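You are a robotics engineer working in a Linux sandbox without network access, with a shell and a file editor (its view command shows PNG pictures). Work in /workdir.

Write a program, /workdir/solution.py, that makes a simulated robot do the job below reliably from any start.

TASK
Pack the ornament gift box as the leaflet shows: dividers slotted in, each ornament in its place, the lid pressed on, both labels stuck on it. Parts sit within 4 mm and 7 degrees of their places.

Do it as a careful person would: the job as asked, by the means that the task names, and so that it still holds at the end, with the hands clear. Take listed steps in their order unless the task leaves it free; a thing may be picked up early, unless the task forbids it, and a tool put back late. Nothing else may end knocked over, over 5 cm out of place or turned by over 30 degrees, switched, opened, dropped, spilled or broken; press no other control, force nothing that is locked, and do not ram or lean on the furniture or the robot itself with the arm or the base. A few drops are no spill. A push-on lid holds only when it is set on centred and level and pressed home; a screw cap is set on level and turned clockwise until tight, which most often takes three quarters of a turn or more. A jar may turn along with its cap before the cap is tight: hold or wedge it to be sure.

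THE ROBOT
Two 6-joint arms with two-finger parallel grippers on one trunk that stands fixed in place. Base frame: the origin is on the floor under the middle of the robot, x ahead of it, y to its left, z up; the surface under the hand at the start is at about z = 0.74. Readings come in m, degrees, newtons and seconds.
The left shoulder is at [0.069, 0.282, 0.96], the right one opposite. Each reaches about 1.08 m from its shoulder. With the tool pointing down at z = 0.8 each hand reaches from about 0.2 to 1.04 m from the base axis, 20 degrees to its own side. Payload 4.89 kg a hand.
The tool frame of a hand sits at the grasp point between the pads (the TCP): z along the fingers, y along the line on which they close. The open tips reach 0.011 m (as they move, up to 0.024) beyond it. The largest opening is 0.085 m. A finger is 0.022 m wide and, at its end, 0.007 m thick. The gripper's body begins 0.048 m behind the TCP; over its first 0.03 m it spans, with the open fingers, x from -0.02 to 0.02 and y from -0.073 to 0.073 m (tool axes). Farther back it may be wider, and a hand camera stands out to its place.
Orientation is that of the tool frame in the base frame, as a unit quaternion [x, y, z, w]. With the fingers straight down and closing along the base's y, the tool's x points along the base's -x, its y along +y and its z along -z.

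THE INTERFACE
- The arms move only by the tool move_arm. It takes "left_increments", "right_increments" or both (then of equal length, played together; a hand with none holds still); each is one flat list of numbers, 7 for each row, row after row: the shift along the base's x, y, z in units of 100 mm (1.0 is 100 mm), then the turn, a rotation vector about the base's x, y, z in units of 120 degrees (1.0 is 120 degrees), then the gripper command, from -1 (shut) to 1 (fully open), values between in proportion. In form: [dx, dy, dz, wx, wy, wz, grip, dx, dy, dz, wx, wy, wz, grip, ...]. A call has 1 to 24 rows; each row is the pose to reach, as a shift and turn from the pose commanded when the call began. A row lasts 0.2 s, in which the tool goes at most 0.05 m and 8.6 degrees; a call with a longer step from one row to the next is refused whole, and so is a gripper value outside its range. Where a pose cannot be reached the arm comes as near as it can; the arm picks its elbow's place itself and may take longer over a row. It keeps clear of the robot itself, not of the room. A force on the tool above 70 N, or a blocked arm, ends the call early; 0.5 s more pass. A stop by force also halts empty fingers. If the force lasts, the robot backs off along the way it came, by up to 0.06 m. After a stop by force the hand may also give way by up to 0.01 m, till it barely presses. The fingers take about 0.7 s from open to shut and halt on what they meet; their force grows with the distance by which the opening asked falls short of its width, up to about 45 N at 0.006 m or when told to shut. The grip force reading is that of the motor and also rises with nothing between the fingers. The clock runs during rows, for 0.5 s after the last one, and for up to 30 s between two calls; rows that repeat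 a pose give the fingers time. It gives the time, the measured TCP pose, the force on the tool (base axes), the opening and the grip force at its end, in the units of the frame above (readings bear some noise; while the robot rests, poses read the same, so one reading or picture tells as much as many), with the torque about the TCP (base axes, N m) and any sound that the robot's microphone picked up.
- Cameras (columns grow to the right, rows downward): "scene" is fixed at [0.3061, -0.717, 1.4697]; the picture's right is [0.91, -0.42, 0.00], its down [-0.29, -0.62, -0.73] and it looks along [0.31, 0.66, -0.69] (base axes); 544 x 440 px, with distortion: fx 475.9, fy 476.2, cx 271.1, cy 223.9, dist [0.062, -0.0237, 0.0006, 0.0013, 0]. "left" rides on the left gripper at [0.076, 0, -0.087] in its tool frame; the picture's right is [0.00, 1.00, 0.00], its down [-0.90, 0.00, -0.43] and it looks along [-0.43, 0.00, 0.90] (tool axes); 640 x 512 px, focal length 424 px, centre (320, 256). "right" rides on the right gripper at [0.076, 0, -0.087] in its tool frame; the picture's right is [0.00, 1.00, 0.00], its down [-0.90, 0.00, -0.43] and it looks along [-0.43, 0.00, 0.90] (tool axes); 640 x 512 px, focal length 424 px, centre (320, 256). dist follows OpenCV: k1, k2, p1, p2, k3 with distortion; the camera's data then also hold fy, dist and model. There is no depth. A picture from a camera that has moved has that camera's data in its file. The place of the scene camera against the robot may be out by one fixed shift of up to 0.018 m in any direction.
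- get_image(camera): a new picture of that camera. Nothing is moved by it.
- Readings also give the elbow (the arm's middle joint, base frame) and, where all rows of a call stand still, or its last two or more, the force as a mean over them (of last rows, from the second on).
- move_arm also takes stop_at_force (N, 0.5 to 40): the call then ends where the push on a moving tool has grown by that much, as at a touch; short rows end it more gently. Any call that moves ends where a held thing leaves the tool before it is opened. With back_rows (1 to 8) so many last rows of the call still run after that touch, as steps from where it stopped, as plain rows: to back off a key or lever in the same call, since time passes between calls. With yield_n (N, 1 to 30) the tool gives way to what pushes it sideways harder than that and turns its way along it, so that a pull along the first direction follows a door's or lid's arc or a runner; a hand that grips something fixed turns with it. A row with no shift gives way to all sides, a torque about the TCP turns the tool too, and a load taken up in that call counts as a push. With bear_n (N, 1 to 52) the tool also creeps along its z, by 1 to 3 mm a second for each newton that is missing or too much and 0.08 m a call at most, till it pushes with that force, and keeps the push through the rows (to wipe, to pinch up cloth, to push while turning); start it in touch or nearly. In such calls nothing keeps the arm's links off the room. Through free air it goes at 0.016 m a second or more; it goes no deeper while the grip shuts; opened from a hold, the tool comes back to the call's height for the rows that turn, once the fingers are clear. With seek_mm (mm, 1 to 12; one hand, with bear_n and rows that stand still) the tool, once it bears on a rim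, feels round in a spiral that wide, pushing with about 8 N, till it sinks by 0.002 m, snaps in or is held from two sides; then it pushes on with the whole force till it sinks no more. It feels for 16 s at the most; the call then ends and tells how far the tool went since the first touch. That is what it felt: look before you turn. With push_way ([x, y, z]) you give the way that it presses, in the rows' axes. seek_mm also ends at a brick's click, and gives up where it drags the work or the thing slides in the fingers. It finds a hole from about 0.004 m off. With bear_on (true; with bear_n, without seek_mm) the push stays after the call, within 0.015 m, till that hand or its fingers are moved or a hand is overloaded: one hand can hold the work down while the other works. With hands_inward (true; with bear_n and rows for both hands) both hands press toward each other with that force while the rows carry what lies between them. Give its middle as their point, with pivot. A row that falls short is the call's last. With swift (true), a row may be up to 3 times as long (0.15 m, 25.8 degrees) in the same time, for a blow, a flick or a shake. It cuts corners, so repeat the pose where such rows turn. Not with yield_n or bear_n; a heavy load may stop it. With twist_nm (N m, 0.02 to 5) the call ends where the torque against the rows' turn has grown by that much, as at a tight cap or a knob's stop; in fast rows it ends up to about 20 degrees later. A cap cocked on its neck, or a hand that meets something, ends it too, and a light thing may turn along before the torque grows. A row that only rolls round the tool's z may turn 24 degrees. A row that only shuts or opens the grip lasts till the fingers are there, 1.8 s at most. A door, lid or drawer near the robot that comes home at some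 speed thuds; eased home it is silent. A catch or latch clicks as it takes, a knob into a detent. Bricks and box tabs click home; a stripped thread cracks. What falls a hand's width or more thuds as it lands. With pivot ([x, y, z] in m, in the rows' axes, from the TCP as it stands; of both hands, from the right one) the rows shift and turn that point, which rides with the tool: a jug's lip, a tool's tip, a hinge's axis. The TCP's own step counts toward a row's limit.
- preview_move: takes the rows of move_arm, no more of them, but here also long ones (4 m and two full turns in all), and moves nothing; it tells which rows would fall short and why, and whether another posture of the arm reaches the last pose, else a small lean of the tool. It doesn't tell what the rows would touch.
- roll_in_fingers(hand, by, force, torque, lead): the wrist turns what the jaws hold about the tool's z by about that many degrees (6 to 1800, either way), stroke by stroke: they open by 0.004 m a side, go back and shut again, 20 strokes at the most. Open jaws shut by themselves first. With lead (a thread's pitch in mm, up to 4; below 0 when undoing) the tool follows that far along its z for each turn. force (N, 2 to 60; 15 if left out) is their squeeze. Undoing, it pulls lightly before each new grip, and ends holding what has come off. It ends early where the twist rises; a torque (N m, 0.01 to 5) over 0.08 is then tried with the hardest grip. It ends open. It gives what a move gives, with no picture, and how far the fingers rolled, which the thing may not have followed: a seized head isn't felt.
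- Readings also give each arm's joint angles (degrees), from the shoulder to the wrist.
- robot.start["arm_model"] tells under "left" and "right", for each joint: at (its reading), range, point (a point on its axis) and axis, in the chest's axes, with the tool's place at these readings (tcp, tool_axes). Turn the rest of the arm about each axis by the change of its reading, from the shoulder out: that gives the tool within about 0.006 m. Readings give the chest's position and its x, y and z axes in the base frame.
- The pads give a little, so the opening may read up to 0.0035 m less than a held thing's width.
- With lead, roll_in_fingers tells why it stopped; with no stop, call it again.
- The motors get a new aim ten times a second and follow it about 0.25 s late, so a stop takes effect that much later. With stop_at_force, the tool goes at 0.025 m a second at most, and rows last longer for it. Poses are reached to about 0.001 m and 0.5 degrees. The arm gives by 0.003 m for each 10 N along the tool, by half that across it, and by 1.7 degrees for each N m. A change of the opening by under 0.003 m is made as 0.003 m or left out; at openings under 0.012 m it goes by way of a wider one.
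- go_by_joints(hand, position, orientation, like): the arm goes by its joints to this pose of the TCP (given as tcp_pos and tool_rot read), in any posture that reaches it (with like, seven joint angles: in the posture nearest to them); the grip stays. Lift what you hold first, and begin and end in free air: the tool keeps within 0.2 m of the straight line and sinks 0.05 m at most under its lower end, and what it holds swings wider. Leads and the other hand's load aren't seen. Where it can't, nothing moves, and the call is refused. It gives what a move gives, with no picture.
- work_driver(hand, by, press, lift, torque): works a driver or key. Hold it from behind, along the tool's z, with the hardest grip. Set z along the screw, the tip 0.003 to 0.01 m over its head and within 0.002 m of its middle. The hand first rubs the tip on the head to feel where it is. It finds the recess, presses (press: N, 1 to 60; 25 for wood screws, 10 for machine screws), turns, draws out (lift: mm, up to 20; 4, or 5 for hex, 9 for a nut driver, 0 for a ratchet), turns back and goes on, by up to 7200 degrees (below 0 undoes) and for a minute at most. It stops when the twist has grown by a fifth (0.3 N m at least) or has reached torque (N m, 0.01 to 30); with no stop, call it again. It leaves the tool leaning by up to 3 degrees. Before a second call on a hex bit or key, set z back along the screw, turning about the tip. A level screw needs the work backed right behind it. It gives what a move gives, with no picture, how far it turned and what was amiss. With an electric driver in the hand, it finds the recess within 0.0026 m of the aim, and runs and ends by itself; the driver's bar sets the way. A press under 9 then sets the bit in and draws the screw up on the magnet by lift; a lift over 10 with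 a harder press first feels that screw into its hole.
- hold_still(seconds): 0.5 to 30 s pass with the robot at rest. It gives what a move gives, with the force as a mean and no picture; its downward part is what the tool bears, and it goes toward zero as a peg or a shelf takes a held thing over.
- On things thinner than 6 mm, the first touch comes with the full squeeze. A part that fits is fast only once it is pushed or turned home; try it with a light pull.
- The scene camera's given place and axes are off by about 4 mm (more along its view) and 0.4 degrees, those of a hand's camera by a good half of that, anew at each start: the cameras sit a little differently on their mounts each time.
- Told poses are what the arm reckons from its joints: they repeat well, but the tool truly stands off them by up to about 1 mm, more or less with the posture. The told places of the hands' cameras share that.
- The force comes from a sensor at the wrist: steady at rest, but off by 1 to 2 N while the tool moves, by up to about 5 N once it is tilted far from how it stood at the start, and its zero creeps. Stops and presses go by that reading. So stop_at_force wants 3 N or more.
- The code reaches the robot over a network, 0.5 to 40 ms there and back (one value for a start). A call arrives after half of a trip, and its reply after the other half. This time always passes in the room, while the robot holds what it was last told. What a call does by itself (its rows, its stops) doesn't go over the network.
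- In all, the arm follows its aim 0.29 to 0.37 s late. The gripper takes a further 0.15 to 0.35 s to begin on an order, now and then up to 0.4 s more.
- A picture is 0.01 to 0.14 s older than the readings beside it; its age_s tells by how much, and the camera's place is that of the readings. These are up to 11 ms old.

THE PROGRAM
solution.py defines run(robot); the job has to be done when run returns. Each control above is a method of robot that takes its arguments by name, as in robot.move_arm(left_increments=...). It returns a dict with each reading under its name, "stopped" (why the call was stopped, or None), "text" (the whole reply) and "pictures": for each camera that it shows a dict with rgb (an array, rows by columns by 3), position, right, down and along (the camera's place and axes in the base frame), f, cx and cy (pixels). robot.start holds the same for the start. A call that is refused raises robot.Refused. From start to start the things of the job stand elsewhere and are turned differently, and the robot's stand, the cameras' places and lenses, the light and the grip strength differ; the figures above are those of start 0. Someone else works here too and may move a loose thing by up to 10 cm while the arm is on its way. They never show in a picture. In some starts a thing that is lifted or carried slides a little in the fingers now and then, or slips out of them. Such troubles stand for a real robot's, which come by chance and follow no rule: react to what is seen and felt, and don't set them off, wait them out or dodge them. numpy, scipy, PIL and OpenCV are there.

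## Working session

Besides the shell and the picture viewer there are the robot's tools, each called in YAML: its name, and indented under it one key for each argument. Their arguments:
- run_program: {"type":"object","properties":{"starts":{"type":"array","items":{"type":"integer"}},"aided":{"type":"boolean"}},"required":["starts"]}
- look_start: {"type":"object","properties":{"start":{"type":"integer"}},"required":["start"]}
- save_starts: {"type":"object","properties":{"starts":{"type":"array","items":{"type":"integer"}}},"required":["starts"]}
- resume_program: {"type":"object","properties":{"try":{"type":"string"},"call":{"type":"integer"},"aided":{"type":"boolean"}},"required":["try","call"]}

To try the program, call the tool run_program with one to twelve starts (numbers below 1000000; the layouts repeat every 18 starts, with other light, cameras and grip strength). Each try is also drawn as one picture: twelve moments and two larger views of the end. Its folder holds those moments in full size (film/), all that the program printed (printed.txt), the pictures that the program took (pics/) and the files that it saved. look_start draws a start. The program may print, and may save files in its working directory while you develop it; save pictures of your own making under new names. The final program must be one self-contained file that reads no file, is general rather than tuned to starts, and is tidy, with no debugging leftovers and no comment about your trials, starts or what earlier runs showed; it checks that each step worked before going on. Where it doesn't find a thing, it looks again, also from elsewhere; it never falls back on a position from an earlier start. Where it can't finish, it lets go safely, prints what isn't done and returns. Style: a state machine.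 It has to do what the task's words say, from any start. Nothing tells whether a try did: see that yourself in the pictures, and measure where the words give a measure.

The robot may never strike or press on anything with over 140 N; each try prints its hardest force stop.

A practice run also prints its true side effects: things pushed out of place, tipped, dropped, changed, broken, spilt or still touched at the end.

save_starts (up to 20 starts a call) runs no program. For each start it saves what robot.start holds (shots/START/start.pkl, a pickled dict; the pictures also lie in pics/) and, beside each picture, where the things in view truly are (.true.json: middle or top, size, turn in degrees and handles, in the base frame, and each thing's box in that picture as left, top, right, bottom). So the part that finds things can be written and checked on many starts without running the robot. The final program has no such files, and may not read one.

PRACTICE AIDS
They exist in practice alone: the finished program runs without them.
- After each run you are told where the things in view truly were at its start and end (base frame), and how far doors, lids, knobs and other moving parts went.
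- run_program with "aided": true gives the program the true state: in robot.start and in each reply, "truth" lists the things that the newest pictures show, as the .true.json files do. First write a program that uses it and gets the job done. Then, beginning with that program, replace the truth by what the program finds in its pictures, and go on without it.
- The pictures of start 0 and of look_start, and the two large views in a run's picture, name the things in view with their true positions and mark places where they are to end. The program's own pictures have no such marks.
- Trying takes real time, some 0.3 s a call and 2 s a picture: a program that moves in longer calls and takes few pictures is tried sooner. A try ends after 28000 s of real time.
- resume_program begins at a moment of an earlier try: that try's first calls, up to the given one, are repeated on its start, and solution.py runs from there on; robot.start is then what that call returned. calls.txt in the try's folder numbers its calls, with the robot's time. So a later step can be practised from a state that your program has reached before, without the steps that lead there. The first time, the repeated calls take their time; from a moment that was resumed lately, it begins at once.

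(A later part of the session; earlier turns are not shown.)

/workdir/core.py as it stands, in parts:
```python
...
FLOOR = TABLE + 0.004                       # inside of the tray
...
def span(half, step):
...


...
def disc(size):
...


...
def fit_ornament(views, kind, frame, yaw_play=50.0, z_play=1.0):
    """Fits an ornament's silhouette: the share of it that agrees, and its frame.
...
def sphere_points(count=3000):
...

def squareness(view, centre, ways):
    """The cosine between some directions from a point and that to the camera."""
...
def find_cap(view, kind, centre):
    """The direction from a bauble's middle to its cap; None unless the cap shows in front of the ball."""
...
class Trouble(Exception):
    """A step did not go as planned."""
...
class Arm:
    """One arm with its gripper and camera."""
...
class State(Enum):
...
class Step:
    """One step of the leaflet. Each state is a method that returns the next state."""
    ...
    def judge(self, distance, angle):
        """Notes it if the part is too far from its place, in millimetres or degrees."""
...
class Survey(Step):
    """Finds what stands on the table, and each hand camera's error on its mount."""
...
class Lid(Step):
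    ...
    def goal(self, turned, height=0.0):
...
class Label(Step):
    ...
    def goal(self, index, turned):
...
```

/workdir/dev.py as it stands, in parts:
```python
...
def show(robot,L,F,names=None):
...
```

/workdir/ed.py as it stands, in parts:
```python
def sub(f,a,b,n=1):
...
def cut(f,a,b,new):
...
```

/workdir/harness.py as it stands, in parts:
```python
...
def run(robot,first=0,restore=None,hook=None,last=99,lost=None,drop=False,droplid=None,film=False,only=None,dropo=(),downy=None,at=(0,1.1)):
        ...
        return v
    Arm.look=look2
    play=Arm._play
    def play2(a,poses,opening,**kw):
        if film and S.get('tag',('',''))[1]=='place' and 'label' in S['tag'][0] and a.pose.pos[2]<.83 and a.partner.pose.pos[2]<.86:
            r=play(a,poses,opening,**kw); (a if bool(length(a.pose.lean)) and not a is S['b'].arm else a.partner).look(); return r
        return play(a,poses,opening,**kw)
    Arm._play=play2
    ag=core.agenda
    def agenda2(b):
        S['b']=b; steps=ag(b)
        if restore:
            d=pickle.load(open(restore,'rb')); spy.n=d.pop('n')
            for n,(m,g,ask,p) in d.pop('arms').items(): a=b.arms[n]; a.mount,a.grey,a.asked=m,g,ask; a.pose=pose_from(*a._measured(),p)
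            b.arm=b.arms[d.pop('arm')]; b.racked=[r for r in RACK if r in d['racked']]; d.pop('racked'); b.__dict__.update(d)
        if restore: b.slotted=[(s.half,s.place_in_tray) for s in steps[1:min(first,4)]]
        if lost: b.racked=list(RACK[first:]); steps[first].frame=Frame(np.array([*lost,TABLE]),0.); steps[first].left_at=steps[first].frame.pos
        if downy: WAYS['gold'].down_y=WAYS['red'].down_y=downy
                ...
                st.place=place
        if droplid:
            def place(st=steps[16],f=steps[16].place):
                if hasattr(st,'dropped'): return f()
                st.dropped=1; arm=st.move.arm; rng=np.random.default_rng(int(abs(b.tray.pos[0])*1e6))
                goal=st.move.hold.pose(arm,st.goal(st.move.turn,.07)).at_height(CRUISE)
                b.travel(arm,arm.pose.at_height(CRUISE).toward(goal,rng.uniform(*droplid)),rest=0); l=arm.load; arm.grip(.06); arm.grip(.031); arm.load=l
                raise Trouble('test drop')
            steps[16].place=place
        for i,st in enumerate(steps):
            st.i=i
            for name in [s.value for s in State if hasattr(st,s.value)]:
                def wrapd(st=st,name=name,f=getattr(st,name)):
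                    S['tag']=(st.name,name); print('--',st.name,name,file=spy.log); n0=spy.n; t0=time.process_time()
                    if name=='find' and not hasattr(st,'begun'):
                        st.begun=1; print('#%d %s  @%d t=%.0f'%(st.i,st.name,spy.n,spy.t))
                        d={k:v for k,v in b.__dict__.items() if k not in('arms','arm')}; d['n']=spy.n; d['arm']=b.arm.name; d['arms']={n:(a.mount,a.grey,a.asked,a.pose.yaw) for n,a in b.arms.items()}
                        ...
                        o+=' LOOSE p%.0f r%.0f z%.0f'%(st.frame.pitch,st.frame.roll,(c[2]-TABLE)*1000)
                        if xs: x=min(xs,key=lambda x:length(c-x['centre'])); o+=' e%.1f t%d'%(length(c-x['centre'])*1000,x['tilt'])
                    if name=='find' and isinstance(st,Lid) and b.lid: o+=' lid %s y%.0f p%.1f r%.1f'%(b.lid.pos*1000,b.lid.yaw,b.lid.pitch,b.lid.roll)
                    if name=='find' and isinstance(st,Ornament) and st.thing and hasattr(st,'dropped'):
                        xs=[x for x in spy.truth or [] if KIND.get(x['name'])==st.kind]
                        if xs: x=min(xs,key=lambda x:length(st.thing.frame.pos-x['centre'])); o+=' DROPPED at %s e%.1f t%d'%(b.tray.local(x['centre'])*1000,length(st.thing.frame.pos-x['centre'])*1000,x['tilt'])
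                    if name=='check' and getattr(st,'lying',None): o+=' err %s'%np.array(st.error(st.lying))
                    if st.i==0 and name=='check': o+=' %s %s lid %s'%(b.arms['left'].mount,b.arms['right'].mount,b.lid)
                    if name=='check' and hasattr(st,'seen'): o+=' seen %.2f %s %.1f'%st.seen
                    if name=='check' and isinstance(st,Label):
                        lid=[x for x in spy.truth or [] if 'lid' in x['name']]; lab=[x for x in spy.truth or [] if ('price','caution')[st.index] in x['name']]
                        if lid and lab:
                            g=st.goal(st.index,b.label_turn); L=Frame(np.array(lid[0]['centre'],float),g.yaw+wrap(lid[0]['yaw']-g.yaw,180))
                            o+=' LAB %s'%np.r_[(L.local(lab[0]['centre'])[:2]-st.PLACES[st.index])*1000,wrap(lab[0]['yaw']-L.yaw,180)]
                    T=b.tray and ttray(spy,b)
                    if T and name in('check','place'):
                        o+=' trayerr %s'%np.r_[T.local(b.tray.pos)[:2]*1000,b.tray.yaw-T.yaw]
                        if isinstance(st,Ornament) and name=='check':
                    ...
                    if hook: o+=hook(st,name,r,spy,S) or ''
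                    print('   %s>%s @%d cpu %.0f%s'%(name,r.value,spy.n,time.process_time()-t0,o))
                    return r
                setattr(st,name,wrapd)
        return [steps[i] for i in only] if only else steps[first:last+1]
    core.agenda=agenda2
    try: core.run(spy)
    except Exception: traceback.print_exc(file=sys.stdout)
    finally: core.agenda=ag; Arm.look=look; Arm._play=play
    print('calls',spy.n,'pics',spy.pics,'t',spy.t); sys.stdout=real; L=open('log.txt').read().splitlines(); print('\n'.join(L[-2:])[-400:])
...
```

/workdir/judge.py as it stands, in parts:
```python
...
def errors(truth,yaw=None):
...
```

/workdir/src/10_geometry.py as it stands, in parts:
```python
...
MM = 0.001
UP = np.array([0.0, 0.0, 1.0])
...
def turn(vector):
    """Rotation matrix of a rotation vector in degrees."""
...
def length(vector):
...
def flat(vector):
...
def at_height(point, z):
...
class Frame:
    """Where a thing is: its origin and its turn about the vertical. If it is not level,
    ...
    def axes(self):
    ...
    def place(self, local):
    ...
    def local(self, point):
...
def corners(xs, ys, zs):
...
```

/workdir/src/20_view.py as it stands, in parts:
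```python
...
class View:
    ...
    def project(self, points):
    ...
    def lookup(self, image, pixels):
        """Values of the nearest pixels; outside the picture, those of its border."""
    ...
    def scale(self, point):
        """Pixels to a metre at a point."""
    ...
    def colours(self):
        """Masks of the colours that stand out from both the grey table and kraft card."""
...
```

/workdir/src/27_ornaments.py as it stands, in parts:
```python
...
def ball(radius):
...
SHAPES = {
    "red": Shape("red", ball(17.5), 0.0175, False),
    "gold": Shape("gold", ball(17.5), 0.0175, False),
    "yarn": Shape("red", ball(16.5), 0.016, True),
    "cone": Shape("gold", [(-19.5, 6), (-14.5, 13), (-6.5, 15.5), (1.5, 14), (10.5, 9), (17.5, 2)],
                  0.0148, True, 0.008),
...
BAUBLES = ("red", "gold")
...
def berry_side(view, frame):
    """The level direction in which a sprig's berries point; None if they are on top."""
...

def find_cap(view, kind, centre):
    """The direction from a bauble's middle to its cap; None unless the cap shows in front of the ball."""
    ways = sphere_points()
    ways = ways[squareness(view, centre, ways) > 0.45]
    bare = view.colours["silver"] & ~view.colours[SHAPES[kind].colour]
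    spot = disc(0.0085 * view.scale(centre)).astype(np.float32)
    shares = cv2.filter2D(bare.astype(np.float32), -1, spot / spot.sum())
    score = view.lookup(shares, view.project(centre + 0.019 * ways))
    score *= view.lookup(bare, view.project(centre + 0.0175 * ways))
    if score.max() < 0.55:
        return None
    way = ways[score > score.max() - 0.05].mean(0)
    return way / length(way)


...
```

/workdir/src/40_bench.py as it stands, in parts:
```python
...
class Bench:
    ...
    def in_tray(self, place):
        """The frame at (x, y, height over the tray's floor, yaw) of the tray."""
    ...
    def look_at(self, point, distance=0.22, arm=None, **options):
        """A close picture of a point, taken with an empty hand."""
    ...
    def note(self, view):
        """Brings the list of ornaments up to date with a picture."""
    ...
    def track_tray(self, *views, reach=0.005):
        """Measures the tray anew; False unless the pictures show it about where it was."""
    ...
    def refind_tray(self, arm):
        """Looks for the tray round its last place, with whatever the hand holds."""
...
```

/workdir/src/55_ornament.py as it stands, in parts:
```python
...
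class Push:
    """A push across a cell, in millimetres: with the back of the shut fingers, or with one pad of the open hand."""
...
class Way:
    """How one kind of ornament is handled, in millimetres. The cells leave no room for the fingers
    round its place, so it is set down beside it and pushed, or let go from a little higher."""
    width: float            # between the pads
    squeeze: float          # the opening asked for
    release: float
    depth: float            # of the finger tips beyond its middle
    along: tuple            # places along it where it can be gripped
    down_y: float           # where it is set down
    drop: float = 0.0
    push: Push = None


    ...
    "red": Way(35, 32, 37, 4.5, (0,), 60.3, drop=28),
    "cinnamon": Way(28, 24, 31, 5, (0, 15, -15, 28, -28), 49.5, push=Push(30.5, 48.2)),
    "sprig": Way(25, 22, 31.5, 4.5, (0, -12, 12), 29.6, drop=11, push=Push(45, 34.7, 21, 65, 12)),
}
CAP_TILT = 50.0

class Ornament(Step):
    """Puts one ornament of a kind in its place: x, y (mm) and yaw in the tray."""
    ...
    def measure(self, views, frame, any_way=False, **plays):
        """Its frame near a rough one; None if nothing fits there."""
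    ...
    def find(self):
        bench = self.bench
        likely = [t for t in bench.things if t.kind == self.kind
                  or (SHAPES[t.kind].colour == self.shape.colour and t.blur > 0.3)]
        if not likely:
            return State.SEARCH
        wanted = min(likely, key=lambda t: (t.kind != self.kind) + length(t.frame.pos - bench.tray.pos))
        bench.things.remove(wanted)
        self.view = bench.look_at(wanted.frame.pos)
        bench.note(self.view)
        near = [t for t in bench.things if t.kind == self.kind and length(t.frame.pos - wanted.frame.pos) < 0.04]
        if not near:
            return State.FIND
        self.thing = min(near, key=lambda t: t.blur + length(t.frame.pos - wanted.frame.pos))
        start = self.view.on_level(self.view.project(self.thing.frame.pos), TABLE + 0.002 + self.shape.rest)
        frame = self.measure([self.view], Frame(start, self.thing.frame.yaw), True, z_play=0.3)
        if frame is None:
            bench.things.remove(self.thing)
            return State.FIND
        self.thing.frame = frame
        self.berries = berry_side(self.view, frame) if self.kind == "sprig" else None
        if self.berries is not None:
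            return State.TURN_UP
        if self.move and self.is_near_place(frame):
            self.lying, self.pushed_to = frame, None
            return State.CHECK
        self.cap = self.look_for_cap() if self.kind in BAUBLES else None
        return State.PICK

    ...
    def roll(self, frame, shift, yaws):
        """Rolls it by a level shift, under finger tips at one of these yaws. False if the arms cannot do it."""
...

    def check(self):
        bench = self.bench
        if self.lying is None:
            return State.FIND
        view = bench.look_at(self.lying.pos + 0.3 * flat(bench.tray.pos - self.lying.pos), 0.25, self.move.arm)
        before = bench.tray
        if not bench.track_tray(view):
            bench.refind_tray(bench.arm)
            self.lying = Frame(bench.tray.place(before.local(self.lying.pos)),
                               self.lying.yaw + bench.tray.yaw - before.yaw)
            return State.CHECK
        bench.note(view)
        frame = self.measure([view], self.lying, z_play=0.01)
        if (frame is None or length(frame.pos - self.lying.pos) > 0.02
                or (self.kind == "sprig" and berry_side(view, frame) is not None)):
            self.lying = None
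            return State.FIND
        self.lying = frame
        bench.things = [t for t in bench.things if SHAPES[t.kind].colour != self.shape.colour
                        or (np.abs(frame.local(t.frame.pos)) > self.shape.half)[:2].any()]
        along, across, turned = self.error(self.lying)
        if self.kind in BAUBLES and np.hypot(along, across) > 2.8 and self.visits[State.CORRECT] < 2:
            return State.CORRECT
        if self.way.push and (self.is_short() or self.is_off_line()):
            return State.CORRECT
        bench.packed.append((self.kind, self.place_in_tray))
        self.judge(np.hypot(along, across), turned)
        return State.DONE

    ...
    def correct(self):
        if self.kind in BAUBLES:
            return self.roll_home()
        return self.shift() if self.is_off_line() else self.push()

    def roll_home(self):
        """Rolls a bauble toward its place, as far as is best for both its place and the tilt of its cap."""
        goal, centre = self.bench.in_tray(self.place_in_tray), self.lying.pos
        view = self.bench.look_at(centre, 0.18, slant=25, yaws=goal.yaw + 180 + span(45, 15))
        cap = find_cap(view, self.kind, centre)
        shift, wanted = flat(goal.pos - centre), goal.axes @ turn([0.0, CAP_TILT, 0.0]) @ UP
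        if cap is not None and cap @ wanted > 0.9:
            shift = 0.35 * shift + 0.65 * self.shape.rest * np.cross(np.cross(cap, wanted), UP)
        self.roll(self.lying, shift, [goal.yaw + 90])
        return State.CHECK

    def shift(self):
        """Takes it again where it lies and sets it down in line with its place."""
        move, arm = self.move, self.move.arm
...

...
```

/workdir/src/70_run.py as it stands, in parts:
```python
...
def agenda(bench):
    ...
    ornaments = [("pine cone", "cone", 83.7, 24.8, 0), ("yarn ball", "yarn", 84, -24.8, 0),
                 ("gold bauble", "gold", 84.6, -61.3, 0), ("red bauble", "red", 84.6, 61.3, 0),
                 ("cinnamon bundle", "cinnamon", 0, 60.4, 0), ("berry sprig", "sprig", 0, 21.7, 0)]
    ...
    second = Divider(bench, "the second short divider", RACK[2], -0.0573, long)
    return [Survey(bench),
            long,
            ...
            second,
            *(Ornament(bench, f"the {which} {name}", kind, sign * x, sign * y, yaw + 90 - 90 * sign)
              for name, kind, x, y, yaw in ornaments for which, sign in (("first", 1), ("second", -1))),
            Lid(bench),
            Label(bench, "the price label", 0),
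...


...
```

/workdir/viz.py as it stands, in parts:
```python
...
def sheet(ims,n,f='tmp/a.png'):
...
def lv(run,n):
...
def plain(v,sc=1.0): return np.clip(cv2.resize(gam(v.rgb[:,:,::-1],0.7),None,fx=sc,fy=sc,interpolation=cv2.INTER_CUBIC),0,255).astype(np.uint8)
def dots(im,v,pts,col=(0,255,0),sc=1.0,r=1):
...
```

```bash
cd /workdir && cat > tmp/c1.py <<'EOF'
import sys; sys.path.insert(0,'/workdir')
from viz import *
ims=[]
for R,n in(('runs/092_start61',286),('runs/092_start68',283),('runs/092_start68',311)):
    v=lv(R,n); T=v.tray
    xs=[x for x in v.truth if 'bauble' in x['name']]; x=min(xs,key=lambda x:length(v.project(np.array(x['centre']))-v.centre)); k=x['name'].split()[0]
    s,f=fit_ornament([v],k,Frame(at_height(x['centre'],FLOOR+.0175),0.),z_play=.01)
    cap=find_cap(v,k,f.pos); print(k,s,T.local(f.pos)*1000,x['tilt'],None if cap is None else (cap@T.axes,np.degrees(np.arccos(cap[2]))))
    im=plain(v,3); 
    if cap is not None: dots(im,v,f.pos+.019*cap,sc=3,r=3)
    c=(v.project(f.pos)*3).astype(int); ims.append(im[c[1]-200:c[1]+200,c[0]-200:c[0]+200])
sheet(ims,3)
EOF
python3 tmp/c1.py
```

```text
red 0.8004866180048661 [ 80.53   62.028 -22.5  ] 51 NoneTraceback (most recent call last):
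  File "/workdir/tmp/c1.py", line 5, in <module>
    v=lv(R,n); T=v.tray
  File "/workdir/viz.py", line 18, in lv
    d=pickle.load(open(glob.glob(f'/workdir/runs/{run:03d}_*')[0]+f'/v{n:04d}.pkl','rb')) if isinstance(run,int) else pickle.load(open(f'{run}/v{n:04d}.pkl','rb'))
                                                                                                                                  ~~~~^^^^^^^^^^^^^^^^^^^^^^^^^^^^
FileNotFoundError: [Errno 2] No such file or directory: 'runs/092_start68/v0283.pkl'
```

View /workdir/tmp/a.png

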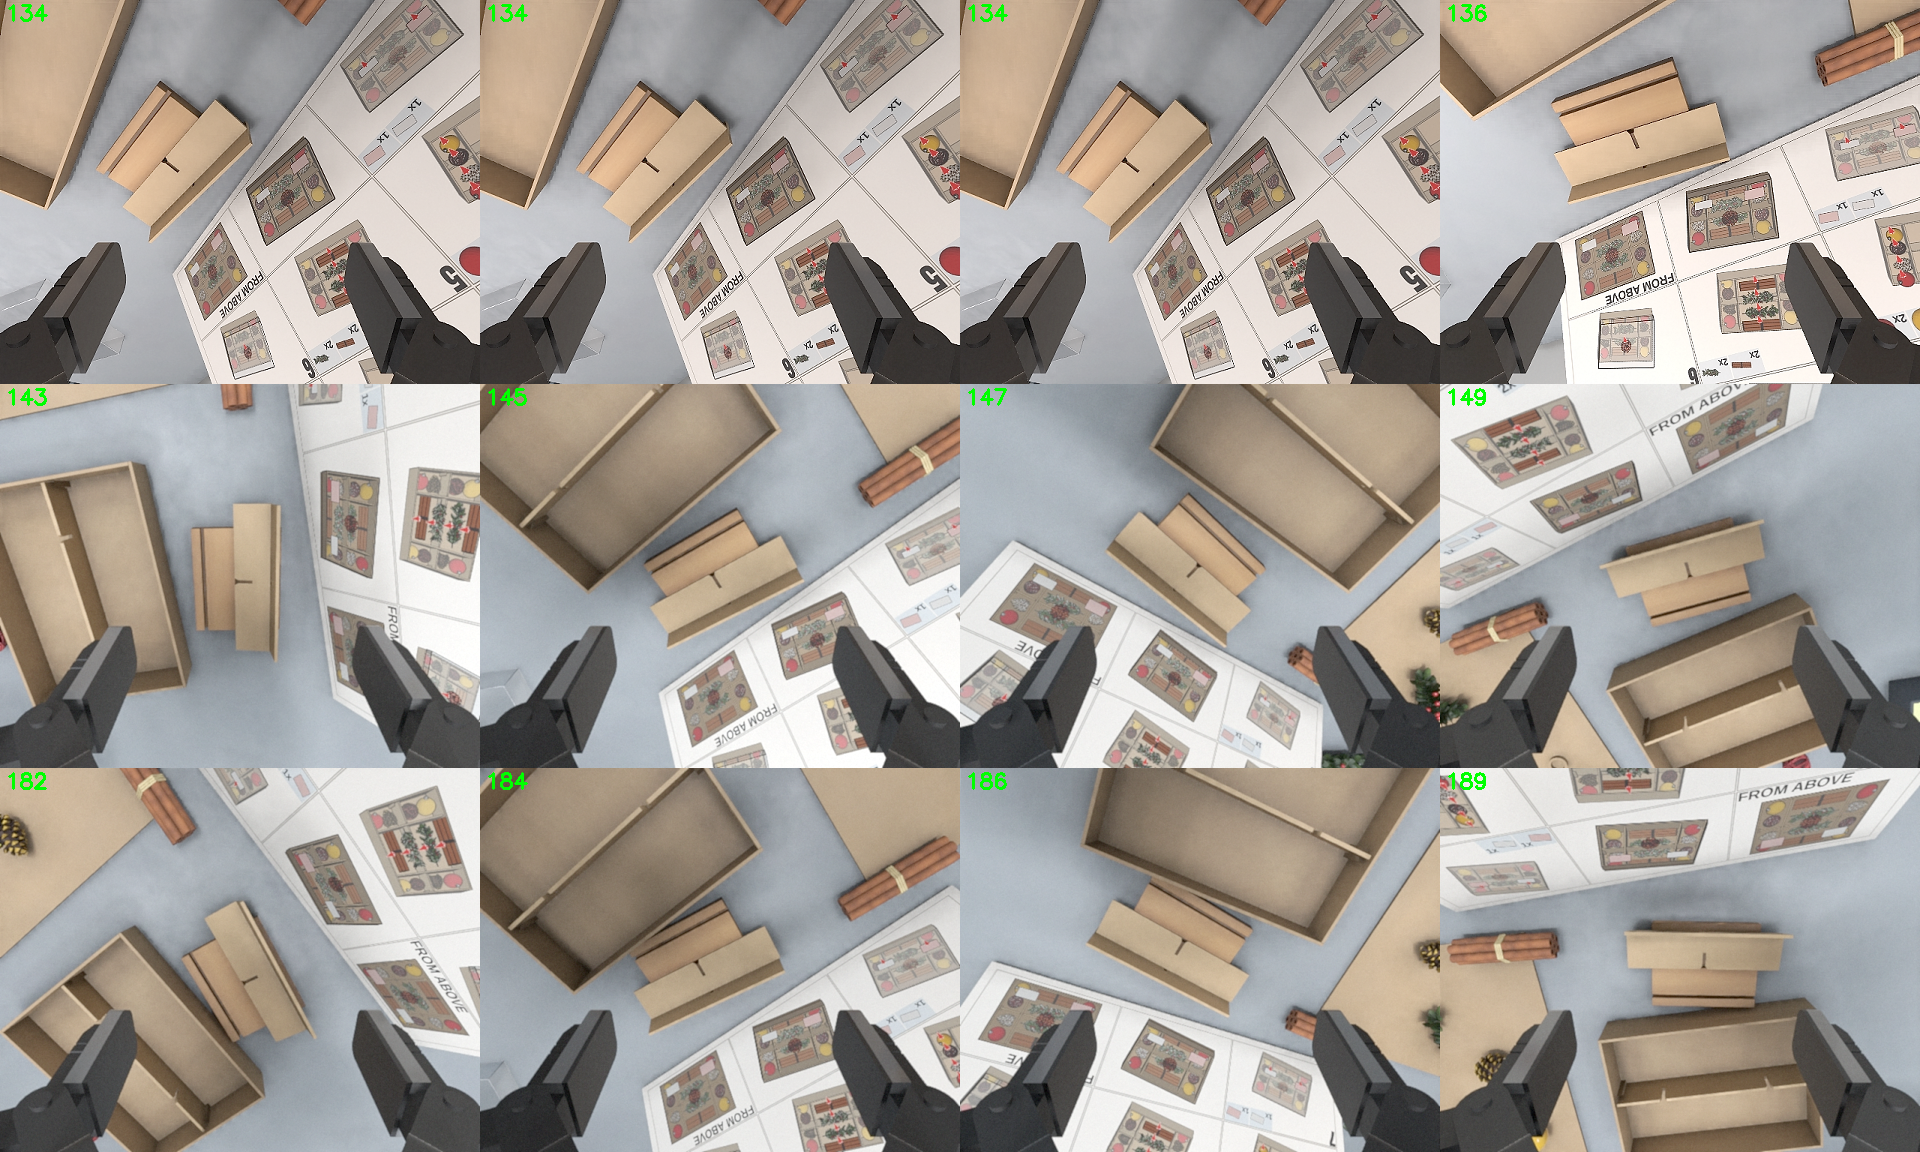

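```bash
cd /workdir && ls runs/092_start68/ | grep -E "v02[89]|v031" | tr '\n' ' '; sed -i "s/('runs\/092_start68',283),('runs\/092_start68',311)/('runs\/092_start68',284),('runs\/092_start68',311)/" tmp/c1.py; rm tmp/a.png; python3 tmp/c1.py
```

```text
v0281.pkl v0284.pkl v0291.pkl v0293.pkl v0295.pkl v0311.pkl v0317.pkl v0319.pkl red 0.8004866180048661 [ 80.53   62.028 -22.5  ] 51 None
gold 0.8259529602595297 [-80.013  57.973 -22.5  ] 51 None
red 0.9169829683698297 [ 80.466  60.884 -22.5  ] 51 None
```

View /workdir/tmp/a.png

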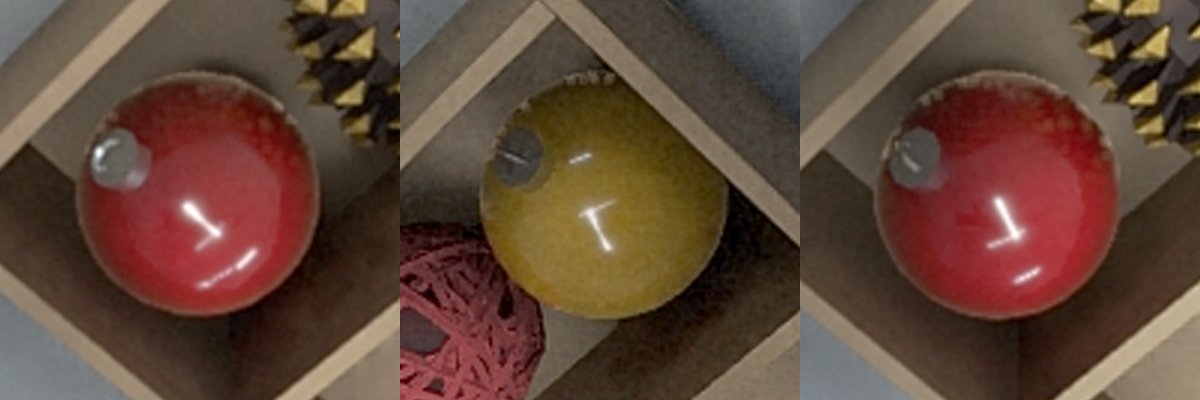

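```bash
cd /workdir && grep -n "def colours" -A28 src/20_view.py; grep -n "def viewpoints" -A42 src/40_bench.py; cat >> tmp/c1.py <<'EOF'
for R,n in(('runs/092_start61',286),('runs/092_start68',284),('runs/092_start68',311)):
    v=lv(R,n); T=v.tray
    xs=[x for x in v.truth if 'bauble' in x['name']]; x=min(xs,key=lambda x:length(v.project(np.array(x['centre']))-v.centre)); k=x['name'].split()[0]
    s,f=fit_ornament([v],k,Frame(at_height(x['centre'],FLOOR+.0175),0.),z_play=.01); centre=f.pos
    ways = sphere_points(); ways = ways[squareness(v, centre, ways) > 0.45]
    bare = v.colours["silver"] & ~v.colours[SHAPES[k].colour]
    spot = disc(0.0085 * v.scale(centre)).astype(np.float32)
    shares = cv2.filter2D(bare.astype(np.float32), -1, spot / spot.sum())
    sc = v.lookup(shares, v.project(centre + 0.019 * ways)); print(sc.max(),(sc*v.lookup(bare, v.project(centre + 0.0175 * ways))).max(), ways[sc.argmax()]@T.axes, squareness(v,centre,ways[sc.argmax()]))
EOF
python3 tmp/c1.py
```

```text
76:    def colours(self):
77-        """Masks of the colours that stand out from both the grey table and kraft card."""
78-        logs = np.log(self.smooth + 4) - self.grey
79-        warm, blue = logs[..., 0] - logs[..., 1], logs[..., 2] - logs[..., 1]
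80-        redness, light = warm + 0.8 * blue, logs.max(-1)
81-        glare = (self.smooth[..., :2].min(-1) > 249) & (self.smooth[..., 2] < 248)
82-        return {"red": redness > 0.55,
83-                "brown": (redness > 0.11) & (redness <= 0.55) & (blue < -0.1),
84-                "gold": (redness < -0.15) & (warm > 0.06),
85-                "green": (redness < -0.13) & (warm <= 0.06) & (light < -0.25),
86-                "lime": (redness < -0.13) & (warm <= 0.06) & (light > 0.1) | glare,
87-                "kraft": (np.abs(redness) < 0.11) & (blue < -0.14),
88-                "silver": (np.abs(warm) < 0.13) & (np.abs(blue) < 0.2)}
89-
90-
91-def share_on(views, masks, points):
92-    """The share of these points that the views see on their masks."""
93-    hits = [view.lookup(mask, view.project(points[view.sees(points)])) for view, mask in zip(views, masks)]
94-    return np.concatenate(hits + [[0]]).mean()
95-
96-
97-def table_grey(views):
98-    """The logarithm of the bare table's colour, as one camera sees it."""
99-    spots = corners(np.arange(0.35, 0.95, 0.005), np.arange(-0.5, 0.55, 0.005), (TABLE,))
100-    logs = np.vstack([np.log(v.lookup(v.smooth, v.project(spots[v.sees(spots)])) + 4) for v in views])
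101-    coolness = logs[:, 2] - logs[:, 0]
102-    return np.median(logs[np.abs(coolness - np.percentile(coolness, 85)) < 0.08], 0)
143:    def viewpoints(self, arm, point, distance, slant=0.0, yaws=None):
144-        """Free poses from which an arm sees a point; first those that look down at it with that slant."""
145-        blocks = np.vstack([self.room(arm), self.clutter()])
146-        yaws = arm.outward(point) + span(150, 30) if yaws is None else yaws
147-        choices = [(abs(25 + pitch - slant) + 0.06 * abs(yaw - arm.pose.yaw), yaw, pitch)
148-                   for yaw in yaws for pitch in (-22, -10, 0, 12, 25, 38)]
149-        for _, yaw, pitch in sorted(choices):
150-            pose = arm.unwound(aimed(point, yaw, distance, pitch * heading(yaw)))
151-            if self.is_free(arm, [pose], OPEN, blocks):
152-                yield pose
153-
154-    def look_at(self, point, distance=0.22, arm=None, **options):
155-        """A close picture of a point, taken with an empty hand."""
156-        for arm in [arm] if arm else self.nearer_first(point):
157-            for pose in self.viewpoints(arm, point, distance, **options):
158-                if self.route(arm, pose, self.room(arm)):
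159-                    self.travel(arm, pose, opening=OPEN, rest=2)
160-                    return arm.look()
161-        raise Trouble("no arm can look there")
162-
163-    def look_round(self, point, turned=0.0):
164-        """Slanting pictures of a point from four sides, as far as the arms can go."""
165-        arm, views = self.nearer_first(point)[0], []
166-        for yaw in arm.outward(point) + wrap(turned, 90) / 2 + np.array([-135, -45, 45, 135]):
167-            with suppress(Trouble):
168-                views.append(self.look_at(point, 0.32, arm, slant=28, yaws=yaw + span(30, 15)))
169-        return views
170-
171-    def survey(self):
172-        """Pictures of the whole table from high up, each time from somewhat other places."""
173-        shift = 0.05 * heading(140 * self.surveys) * (self.surveys > 0)
174-        views = {name: [] for name in self.arms}
175-        for arm in (self.arm, self.arm.partner):
176-            if self.rack:
177-                self.travel(arm, arm.park, arm.partner.pose)
178-            arm.go(arm.pose.at_height(max(arm.pose.pos[2], 1.08)), opening=0.0 if self.surveys % 2 else OPEN)
179-        for (name, x, y), (next_name, *_) in zip(self.SURVEY, self.SURVEY[1:] + self.SURVEY[1:2]):
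180-            arm, target = self.arms[name], (x, y, TABLE) + shift * (1, 0.4, 0)
181-            poses = [aimed(target, 0.0, 0.48, (lean, 0.0, 0.0)) for lean in range(-20, 20, 4)]
182-            arm.go(next(pose for pose in poses if arm.joints(pose.raised(0.01))), rest=2)
183-            views[name].append(arm.look())
184-            if name != next_name:
185-                arm.go(arm.park)
red 0.8004866180048661 [ 80.53   62.028 -22.5  ] 51 None
gold 0.8259529602595297 [-80.013  57.973 -22.5  ] 51 None
red 0.9169829683698297 [ 80.466  60.884 -22.5  ] 51 None
0.5055762 0.5055762 [0.902 0.072 0.425] 0.6402553675803976
0.19702601 0.19702601 [-0.842 -0.039  0.538] 0.7251481166067106
0.19330855 0.19330855 [0.9   0.062 0.43 ] 0.6515021708123231
```

```bash
cd /workdir && cp -r src tmp/src_ctx_drift && cat ed.py && cat > tmp/e1.py <<'EOF'
import sys; sys.path.insert(0,'/workdir')
from ed import *
f='src/27_ornaments.py'
sub(f,'''def find_cap(view, kind, centre):
    """The direction from a bauble's middle to its cap; None unless the cap shows in front of the ball."""
    ways = sphere_points()
    ways = ways[squareness(view, centre, ways) > 0.45]
    bare = view.colours["silver"] & ~view.colours[SHAPES[kind].colour]
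''','''def find_cap(view, kind, centre, near=None):
    """The direction from a bauble's middle to its cap; None unless the cap shows in front of the ball.
    Where it is known to be near some direction, it may be tinted by what is round it."""
    ways = sphere_points() if near is None else sphere_points(20000)
    ways = ways[(squareness(view, centre, ways) > 0.45) & (near is None or ways @ near > 0.9)]
    bare = (view.colours["silver"] | (near is not None)) & ~view.colours[SHAPES[kind].colour]
''')
f='src/55_ornament.py'
sub(f,"49.5, push=Push(30.5, 48.2)","46.3, push=Push(30.5, 47.9)")
sub(f,"29.6, drop=11,","31.3, drop=16,")
sub(f,'''    round its place, so it is set down beside it and pushed, or let go from a little higher."""''','''    round its place, so it is set down beside it and pushed, or let go from a little higher.
    As they let go, the fingers may each spring some 3 mm wider than they are told to."""''')
sub(f,"CAP_TILT = 50.0","CAP_TILT = 48.5       # a little less than in the leaflet: the cap's weight rolls the ball on")
cut(f,"    def check(self):\n        bench = self.bench\n        if self.lying is None","        self.lying = frame\n        bench.things",'''    def see_in_cell(self):
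        """Measures the tray anew, and then its frame where it is thought to lie; None if it is not there."""
        bench = self.bench
        view = bench.look_at(self.lying.pos + 0.3 * flat(bench.tray.pos - self.lying.pos), 0.25, self.move.arm)
        before = bench.tray
        if not bench.track_tray(view):
            bench.refind_tray(bench.arm)
            self.lying = Frame(bench.tray.place(before.local(self.lying.pos)),
                               self.lying.yaw + bench.tray.yaw - before.yaw)
            raise Trouble("the tray was not where it had been")
        bench.note(view)
        frame = self.measure([view], self.lying, z_play=0.01)
        if (frame is None or length(frame.pos - self.lying.pos) > 0.02
                or (self.kind == "sprig" and berry_side(view, frame) is not None)):
            return None
        return frame

    def check(self):
        bench = self.bench
        frame = self.lying = self.lying and self.see_in_cell()
        if frame is None:
            return State.FIND
''')
sub(f,"        self.lying = frame\n        bench.things","        bench.things")
sub(f,'''        if self.kind in BAUBLES and np.hypot(along, across) > 2.8 and self.visits[State.CORRECT] < 2:
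            return State.CORRECT
''','')
sub(f,'''        if self.kind in BAUBLES:
            return self.roll_home()
''','')
cut(f,"    def roll_home(self):","    def shift(self):","")
open(f,'a').write('''

class Straighten(Step):
    """Rolls a bauble back that has rolled from its place, as it landed or while the rest was packed."""
    vital = False

    def __init__(self, bench, bauble):
        super().__init__(bench, f"straightening {bauble.name}")
        self.bauble, self.shift = bauble, None

    def find(self):
        bench, bauble = self.bench, self.bauble
        if (bauble.kind, bauble.place_in_tray) not in bench.packed:
            return State.DONE
        bauble.lying, bauble.flaw = bench.in_tray(bauble.place_in_tray), None
        return State.CHECK

    def check(self):
        bench, bauble, radius = self.bench, self.bauble, self.bauble.shape.rest
        frame = bauble.see_in_cell()
        if frame is None:
            raise Trouble("it does not show in its cell")
        bauble.lying, goal = frame, bench.in_tray(bauble.place_in_tray)
        wanted = goal.axes @ turn([0.0, CAP_TILT, 0.0]) @ UP
        view = bench.look_at(frame.pos, 0.18, slant=20, yaws=goal.yaw + 180 + span(15, 15))
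        cap = find_cap(view, bauble.kind, (bauble.measure([view], frame, z_play=0.01) or frame).pos, wanted)
        inward = np.sign(bauble.place_in_tray[0] * bauble.place_in_tray[1]) * -np.arange(0, 0.003, 0.0003)
        ends = np.vstack([frame.pos, goal.place(corners(span(0.0024, 0.0003), inward, (0,)))])
        shifts, distances, angles = flat(ends - frame.pos), np.linalg.norm(flat(ends - goal.pos), axis=1) / MM, 0
        if cap is not None:
            caps = Rotation.from_rotvec(np.cross(UP, shifts) / radius).apply(cap)
            angles = np.degrees(np.arccos(np.clip(caps @ wanted, -1, 1)))
        misfit = np.maximum(distances / 4, angles / 7)
        best = np.argmin(misfit[1:]) + 1
        self.shift = shifts[best]
        if misfit[0] > max(0.8, misfit[best] + 0.25) and self.visits[State.CORRECT] < 3:
            return State.CORRECT
        self.judge(distances[0], np.ravel(angles)[0])
        return State.DONE

    def correct(self):
        if not self.bauble.roll(self.bauble.lying, self.shift, [self.bench.tray.yaw + 90]):
            raise Trouble("no arm can roll it")
        return State.CHECK
''')
f='src/70_run.py'
sub(f,"84.6, -61.3","84.3, -61.3"); sub(f,"84.6, 61.3","84.3, 61.3")
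sub(f,'''    return [Survey(bench),''','''    packing = [Ornament(bench, f"the {which} {name}", kind, sign * x, sign * y, yaw + 90 - 90 * sign)
               for name, kind, x, y, yaw in ornaments for which, sign in (("first", 1), ("second", -1))]
    return [Survey(bench),''')
sub(f,'''            *(Ornament(bench, f"the {which} {name}", kind, sign * x, sign * y, yaw + 90 - 90 * sign)
              for name, kind, x, y, yaw in ornaments for which, sign in (("first", 1), ("second", -1))),
''','''            *packing,
            *(Straighten(bench, step) for step in packing if step.kind in BAUBLES),
''')
EOF
python3 tmp/e1.py && sh build.sh && sed -n '/    def see_in_cell/,/    def is_short/p' src/55_ornament.py && grep -n "def track_tray" -A22 src/40_bench.py; grep -n "def in_tray" -A6 src/40_bench.py;  grep -n "def span" -A4 src/10_geometry.py; grep -n "packed" src/*.py
```

```text
def sub(f,a,b,n=1):
    f='/workdir/src/'+f if '/' not in f and f[0].isdigit() else f
    s=open(f).read(); assert s.count(a)>=1,(f,a[:60]); open(f,'w').write(s.replace(a,b,n))
def cut(f,a,b,new):
    f='/workdir/src/'+f if '/' not in f and f[0].isdigit() else f
    s=open(f).read(); i=s.index(a); j=s.index(b,i) if b else len(s); open(f,'w').write(s[:i]+new+s[j:])
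    def see_in_cell(self):
        """Measures the tray anew, and then its frame where it is thought to lie; None if it is not there."""
        bench = self.bench
        view = bench.look_at(self.lying.pos + 0.3 * flat(bench.tray.pos - self.lying.pos), 0.25, self.move.arm)
        before = bench.tray
        if not bench.track_tray(view):
            bench.refind_tray(bench.arm)
            self.lying = Frame(bench.tray.place(before.local(self.lying.pos)),
                               self.lying.yaw + bench.tray.yaw - before.yaw)
            raise Trouble("the tray was not where it had been")
        bench.note(view)
        frame = self.measure([view], self.lying, z_play=0.01)
        if (frame is None or length(frame.pos - self.lying.pos) > 0.02
                or (self.kind == "sprig" and berry_side(view, frame) is not None)):
            return None
        return frame

    def check(self):
        bench = self.bench
        frame = self.lying = self.lying and self.see_in_cell()
        if frame is None:
            return State.FIND
        bench.things = [t for t in bench.things if SHAPES[t.kind].colour != self.shape.colour
                        or (np.abs(frame.local(t.frame.pos)) > self.shape.half)[:2].any()]
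        along, across, turned = self.error(self.lying)
        if self.way.push and (self.is_short() or self.is_off_line()):
            return State.CORRECT
        bench.packed.append((self.kind, self.place_in_tray))
        self.judge(np.hypot(along, across), turned)
        return State.DONE

    def is_short(self):
222:    def track_tray(self, *views, reach=0.005):
223-        """Measures the tray anew; False unless the pictures show it about where it was."""
224-        _, frame = home_in(views, TRAY_FINE, self.tray, reach, 400 * reach)
225-        share, frame = fit_outline(views, TRAY_FINE, frame, both_ways=True)
226-        if share > 0.3:
227-            self.tray = frame
228-        return share > 0.3
229-
230-    def measure_tray(self, arm):
231-        """Measures the tray from straight above, with an empty hand."""
232-        if not self.track_tray(self.look_at(self.tray.pos, 0.28, arm, slant=10)):
233-            self.refind_tray(arm)
234-
235-    def refind_tray(self, arm):
236-        """Looks for the tray round its last place, with whatever the hand holds."""
237-        views = []
238-        for pose in itertools.islice(self.viewpoints(arm, self.tray.pos, 0.36, slant=15), 0, 8, 4):
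239-            self.travel(arm, pose, rest=2)
240-            views.append(arm.look())
241-        spots = self.tray.pos + corners(span(0.14, 0.01), span(0.14, 0.01), (0.0,))
242-        score, frame = scan(views, TRAY_ROUGH, spots, self.tray.yaw + span(85, 5), 0.01)
243-        share, frame = fit_outline(views, TRAY_FINE, home_in(views, TRAY_FINE, frame, 0.004, 2.0)[1])
244-        if score + share < 0.5:
87:    def in_tray(self, place):
88-        """The frame at (x, y, height over the tray's floor, yaw) of the tray."""
89-        return Frame(at_height(self.tray.place((place[0], place[1], 0.0)), FLOOR + place[2]), self.tray.yaw + place[3])
90-
91-    # ---- moving
92-
93-    def route(self, arm, goal, blocks, start=None):
src/40_bench.py:39:        self.things = []                    # ornaments that are not packed
src/40_bench.py:40:        self.packed = []                    # places in the tray that are filled
src/40_bench.py:77:        for thing in self.things + [Thing(kind, self.in_tray(place)) for kind, place in self.packed]:
src/40_bench.py:200:        """Not if it is the lid's bow or already packed."""
src/40_bench.py:202:        taken = [self.in_tray(place).pos for _, place in self.packed]
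src/55_ornament.py:343:        bench.packed.append((self.kind, self.place_in_tray))
src/55_ornament.py:414:    """Rolls a bauble back that has rolled from its place, as it landed or while the rest was packed."""
src/55_ornament.py:423:        if (bauble.kind, bauble.place_in_tray) not in bench.packed:
src/70_run.py:60:    print("Not done: " + "; ".join(undone) if undone else "The box is packed.")
```

```bash
cd /workdir && cat > tmp/e2.py <<'EOF'
import sys; sys.path.insert(0,'/workdir')
from ed import *
f='src/55_ornament.py'
cut(f,"    def see_in_cell(self):","        bench.note(view)\n        frame = self.measure([view], self.lying",'''    def see_in_cell(self, arm=None):
        """Measures the tray anew, and then its frame where it is thought to lie; None if it is not there."""
        bench = self.bench
        for _ in range(4):
            view = bench.look_at(self.lying.pos + 0.3 * flat(bench.tray.pos - self.lying.pos), 0.25, arm)
            before = bench.tray
            if bench.track_tray(view):
                break
            bench.refind_tray(bench.arm)
            self.lying = Frame(bench.tray.place(before.local(self.lying.pos)),
                               self.lying.yaw + bench.tray.yaw - before.yaw)
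        else:
            raise Trouble("the tray cannot be measured")
''')
sub(f,"self.lying and self.see_in_cell()","self.lying and self.see_in_cell(self.move.arm)")
cut(f,"class Straighten(Step):","",'''class Straighten(Step):
    """Rolls a bauble back that has rolled from its place, as it landed or while the rest was packed."""
    vital = False

    def __init__(self, bench, bauble):
        super().__init__(bench, f"straightening {bauble.name}")
        self.bauble, self.shift = bauble, None

    def find(self):
        bench, bauble = self.bench, self.bauble
        if (bauble.kind, bauble.place_in_tray) not in bench.packed:
            return State.DONE
        bauble.lying, bauble.flaw = bench.in_tray(bauble.place_in_tray), None
        return State.CHECK

    def check(self):
        bench, bauble = self.bench, self.bauble
        frame = bauble.lying = bauble.see_in_cell()
        if frame is None:
            bench.packed.remove((bauble.kind, bauble.place_in_tray))
            bauble.over = False
            return State.WAIT
        goal = bench.in_tray(bauble.place_in_tray)
        inward = np.arange(0, 0.003, 0.0003) * np.sign(goal.local(bench.tray.pos)[1])
        ends = np.vstack([frame.pos, goal.place(corners(span(0.0024, 0.0003), inward, (0,)))])
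        shifts, distances = flat(ends - frame.pos), np.linalg.norm(flat(ends - goal.pos), axis=1) / MM
        angles = self.cap_errors(frame, goal, shifts)
        misfit = np.maximum(distances / 4, angles / 7)
        best = np.argmin(misfit[1:]) + 1
        if misfit[0] > max(0.8, misfit[best] + 0.25) and self.visits[State.CORRECT] < 3:
            self.shift = shifts[best]
            return State.CORRECT
        self.judge(distances[0], angles[0])
        return State.DONE

    def cap_errors(self, frame, goal, shifts):
        """By how many degrees its cap would be off once it has been rolled by each shift; 0 if that does not show."""
        bauble, wanted = self.bauble, goal.axes @ turn([0.0, CAP_TILT, 0.0]) @ UP
        view = self.bench.look_at(frame.pos, 0.18, slant=20, yaws=goal.yaw + 180 + span(15, 15))
        cap = find_cap(view, bauble.kind, (bauble.measure([view], frame, z_play=0.01) or frame).pos, wanted)
        if cap is None:
            return np.zeros(len(shifts))
        caps = Rotation.from_rotvec(np.cross(UP, shifts) / bauble.shape.rest).apply(cap)
        return np.degrees(np.arccos(np.clip(caps @ wanted, -1, 1)))

    def correct(self):
        if not self.bauble.roll(self.bauble.lying, self.shift, [self.bench.tray.yaw + 90]):
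            raise Trouble("no arm can roll it")
        return State.CHECK
''')
f='harness.py'
sub(f,"steps[16],f=steps[16].place","steps[20],f=steps[20].place"); sub(f,"steps[16].place=place","steps[20].place=place")
sub(f,"    ag=core.agenda\n","""    judge=Step.judge
    def judge2(st,d,a): st.seen=(d,a); judge(st,d,a)
    Step.judge=judge2
    ag=core.agenda
""")
sub(f,"o+=' seen %.2f %s %.1f'%st.seen","o+=' seen %.1f %.1f'%st.seen")
sub(f,"core.agenda=ag; Arm.look","core.agenda=ag; Step.judge=judge; Arm.look")
sub(f,"                    if name=='check' and isinstance(st,Label):","""                    if name=='check' and isinstance(st,Straighten):
                        import judge as J
                        g=b.in_tray(st.bauble.place_in_tray); tr=[x for x in spy.truth if 'tray' in x['name'] or length(flat(g.pos-x['centre']))<.012]
                        try: o+=' TRUE %s'%np.array(J.errors(tr,b.tray.yaw)[0][1:])
                        except Exception: pass
                        if r is State.CORRECT: o+=' ROLL %s'%(st.shift@g.axes*1000)
                    if name=='check' and isinstance(st,Label):""")
EOF
python3 tmp/e2.py && sh sol.sh "" && cat sm.py && cat > tmp/c2.py <<'EOF'
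import sys; sys.path.insert(0,'/workdir')
from viz import *
for R,n in(('runs/092_start61',286),('runs/092_start68',284),('runs/092_start68',311)):
    v=lv(R,n); T=v.tray
    xs=[x for x in v.truth if 'bauble' in x['name']]; x=min(xs,key=lambda x:length(v.project(np.array(x['centre']))-v.centre)); k=x['name'].split()[0]
    s,f=fit_ornament([v],k,Frame(at_height(x['centre'],FLOOR+.0175),0.),z_play=.01); sg=np.sign(T.local(f.pos)[0])
    cap=find_cap(v,k,f.pos,T.axes@turn([0,50.*sg,0])@UP); print(k,x['tilt'],None if cap is None else (cap@T.axes,np.degrees(np.arccos(cap[2]))))
EOF
python3 tmp/c2.py
```

```text
import re,glob,sys
for d in sorted(glob.glob('/workdir/runs/%03d_*'%int(sys.argv[1].split(':')[0])),key=lambda d:int(d.split('start')[1])):
    if ':' in sys.argv[1] and not d.endswith('start'+sys.argv[1].split(':')[1]): continue
    out=[]
    for blk in open(d+'/log.txt').read().split('\n#'):
        i=blk.lstrip('#').split()[0]; o=[]
        done=[l for l in blk.splitlines() if 'check>done' in l]
        if done:
            m=re.search(r'TRUE \[([^]]*)\] tilt (\d+)',done[0]) or re.search(r'seen \S+ \[([^]]*)\] (\S+)',done[0]) or re.search(r'err \[([^]]*)\]()',done[0].replace('trayerr',''))
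            if m: o.append(','.join('%.0f'%float(x) for x in m[1].split()[:2])+(' y%.0f'%float(m[1].split()[2]) if abs(float(m[1].split()[2]))>2.5 else '')+(' t'+m[2] if i in('8','9','10','11') and m[2] and abs(int(m[2])-50)>3 or i in('12','13','14','15') and m[2] not in('0','') else ''))
        else: o.append('FAIL')
        for k,c in (('A','set_aside>'),('R','make_room>'),('U','turn_up>'),('C','correct>'),('S','search>'),('F','>find')):
            n=blk.count(c)-(blk.count('set_aside>find')+blk.count('search>find')+blk.count('make_room>find')+blk.count('turn_up>find') if k=='F' else 0)
            if n>(k=='C'): o.append(k+str(n))
        tr=[re.sub(r'^the [\w ]+: ','',l)[:42] for l in blk.splitlines() if l.startswith('the ')]
        o+=['<%s>'%t+('x%d'%tr.count(t) if tr.count(t)>1 else '') for t in dict.fromkeys(tr)]
        if 'left the tool' in blk: o.append('LEFT%d'%blk.count('left the tool'))
        if 'passed its limit' in blk or 'blocked' in blk: o.append('HIT')
        if 'Traceback' in blk: o.append('CRASH')
        if o: out.append(i+':'+' '.join(o))
    print(d.split('/')[-1],' | '.join(out))
red 51 (array([0.913, 0.092, 0.397]), np.float64(66.60288944976189))
gold 51 (array([-0.915, -0.087,  0.394]), np.float64(66.76554081308085))
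red 51 (array([0.917, 0.103, 0.385]), np.float64(67.34979433001364))
```

```bash
cd /workdir && cat > tmp/c2.py <<'EOF'
import sys; sys.path.insert(0,'/workdir')
from viz import *
ims=[]
for R,n in(('runs/092_start61',286),('runs/092_start68',284),('runs/092_start68',311)):
    v=lv(R,n); T=v.tray
    xs=[x for x in v.truth if 'bauble' in x['name']]; x=min(xs,key=lambda x:length(v.project(np.array(x['centre']))-v.centre)); k=x['name'].split()[0]
    s,f=fit_ornament([v],k,Frame(at_height(x['centre'],FLOOR+.0175),0.),z_play=.01); sg=np.sign(T.local(f.pos)[0])
    w=T.axes@turn([0,51.*sg,0])@UP
    cap=find_cap(v,k,f.pos,w); print(k,x['tilt'],T.local(x['centre'])*1000,T.local(f.pos)*1000,(v.pos-f.pos)/length(v.pos-f.pos)@T.axes)
    im=plain(v,3); dots(im,v,f.pos+.019*cap,sc=3,r=3); dots(im,v,f.pos+.019*w,(255,0,0),sc=3,r=3); dots(im,v,f.pos,(255,255,0),sc=3,r=3)
    c=(v.project(f.pos)*3).astype(int); cv2.circle(im,tuple(c+1),int(.0175*3*v.scale(f.pos)),(0,255,0),1); ims.append(im[c[1]-200:c[1]+200,c[0]-200:c[0]+200])
sheet(ims,3)
EOF
python3 tmp/c2.py
```

```text
red 51 [ 83.987  60.683 -21.   ] [ 80.53   62.028 -22.5  ] [ 0.307 -0.297  0.904]
gold 51 [-83.635  60.139 -21.   ] [-80.013  57.973 -22.5  ] [-0.298  0.307  0.904]
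red 51 [ 84.501  59.854 -21.   ] [ 80.466  60.884 -22.5  ] [ 0.313 -0.297  0.902]
```

View /workdir/tmp/a.png

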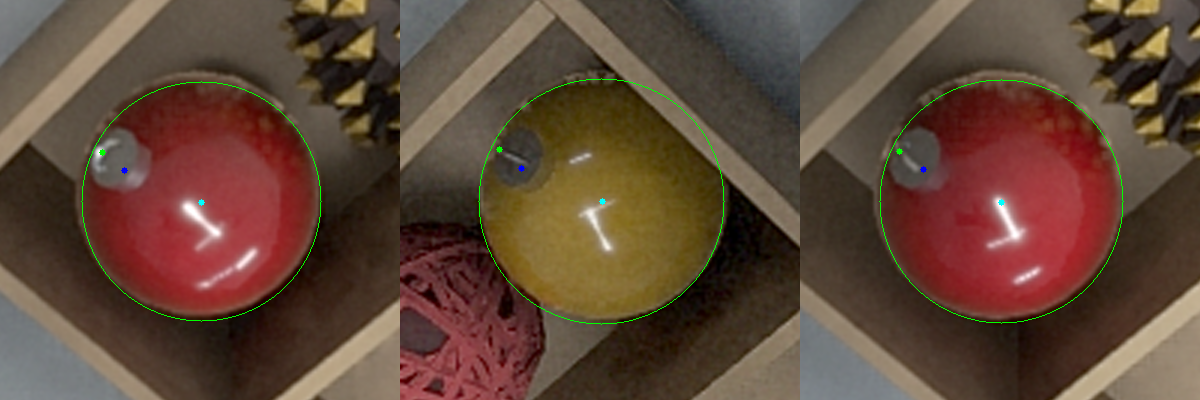

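```bash
cd /workdir
cat > solution.py <<'EOF'
import sys; sys.path.insert(0,'/workdir')
import harness, core
f=core.find_cap
core.find_cap=lambda v,k,c,near=None: f(v,k,c) if near is None else None
def run(robot): harness.run(robot)
EOF
sed -i "s/r'seen \\\\S+ \\\\\[(\[^\]\]\*)\\\\\] (\\\\S+)'/r'LAB \\\\[([^]]*)\\\\]()'/" sm.py; sed -i "s/        else: o.append('FAIL')/            elif 'seen' in done[0]: o.append('s'+','.join(done[0].split('seen ')[1].split()[:2]))\n        else: o.append('FAIL')/" sm.py; sed -n 8,13p sm.py
```

```text
        if done:
            m=re.search(r'TRUE \[([^]]*)\] tilt (\d+)',done[0]) or re.search(r'LAB \[([^]]*)\]()',done[0]) or re.search(r'err \[([^]]*)\]()',done[0].replace('trayerr',''))
            if m: o.append(','.join('%.0f'%float(x) for x in m[1].split()[:2])+(' y%.0f'%float(m[1].split()[2]) if abs(float(m[1].split()[2]))>2.5 else '')+(' t'+m[2] if i in('8','9','10','11') and m[2] and abs(int(m[2])-50)>3 or i in('12','13','14','15') and m[2] not in('0','') else ''))
            elif 'seen' in done[0]: o.append('s'+','.join(done[0].split('seen ')[1].split()[:2]))
        else: o.append('FAIL')
        for k,c in (('A','set_aside>'),('R','make_room>'),('U','turn_up>'),('C','correct>'),('S','search>'),('F','>find')):
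```

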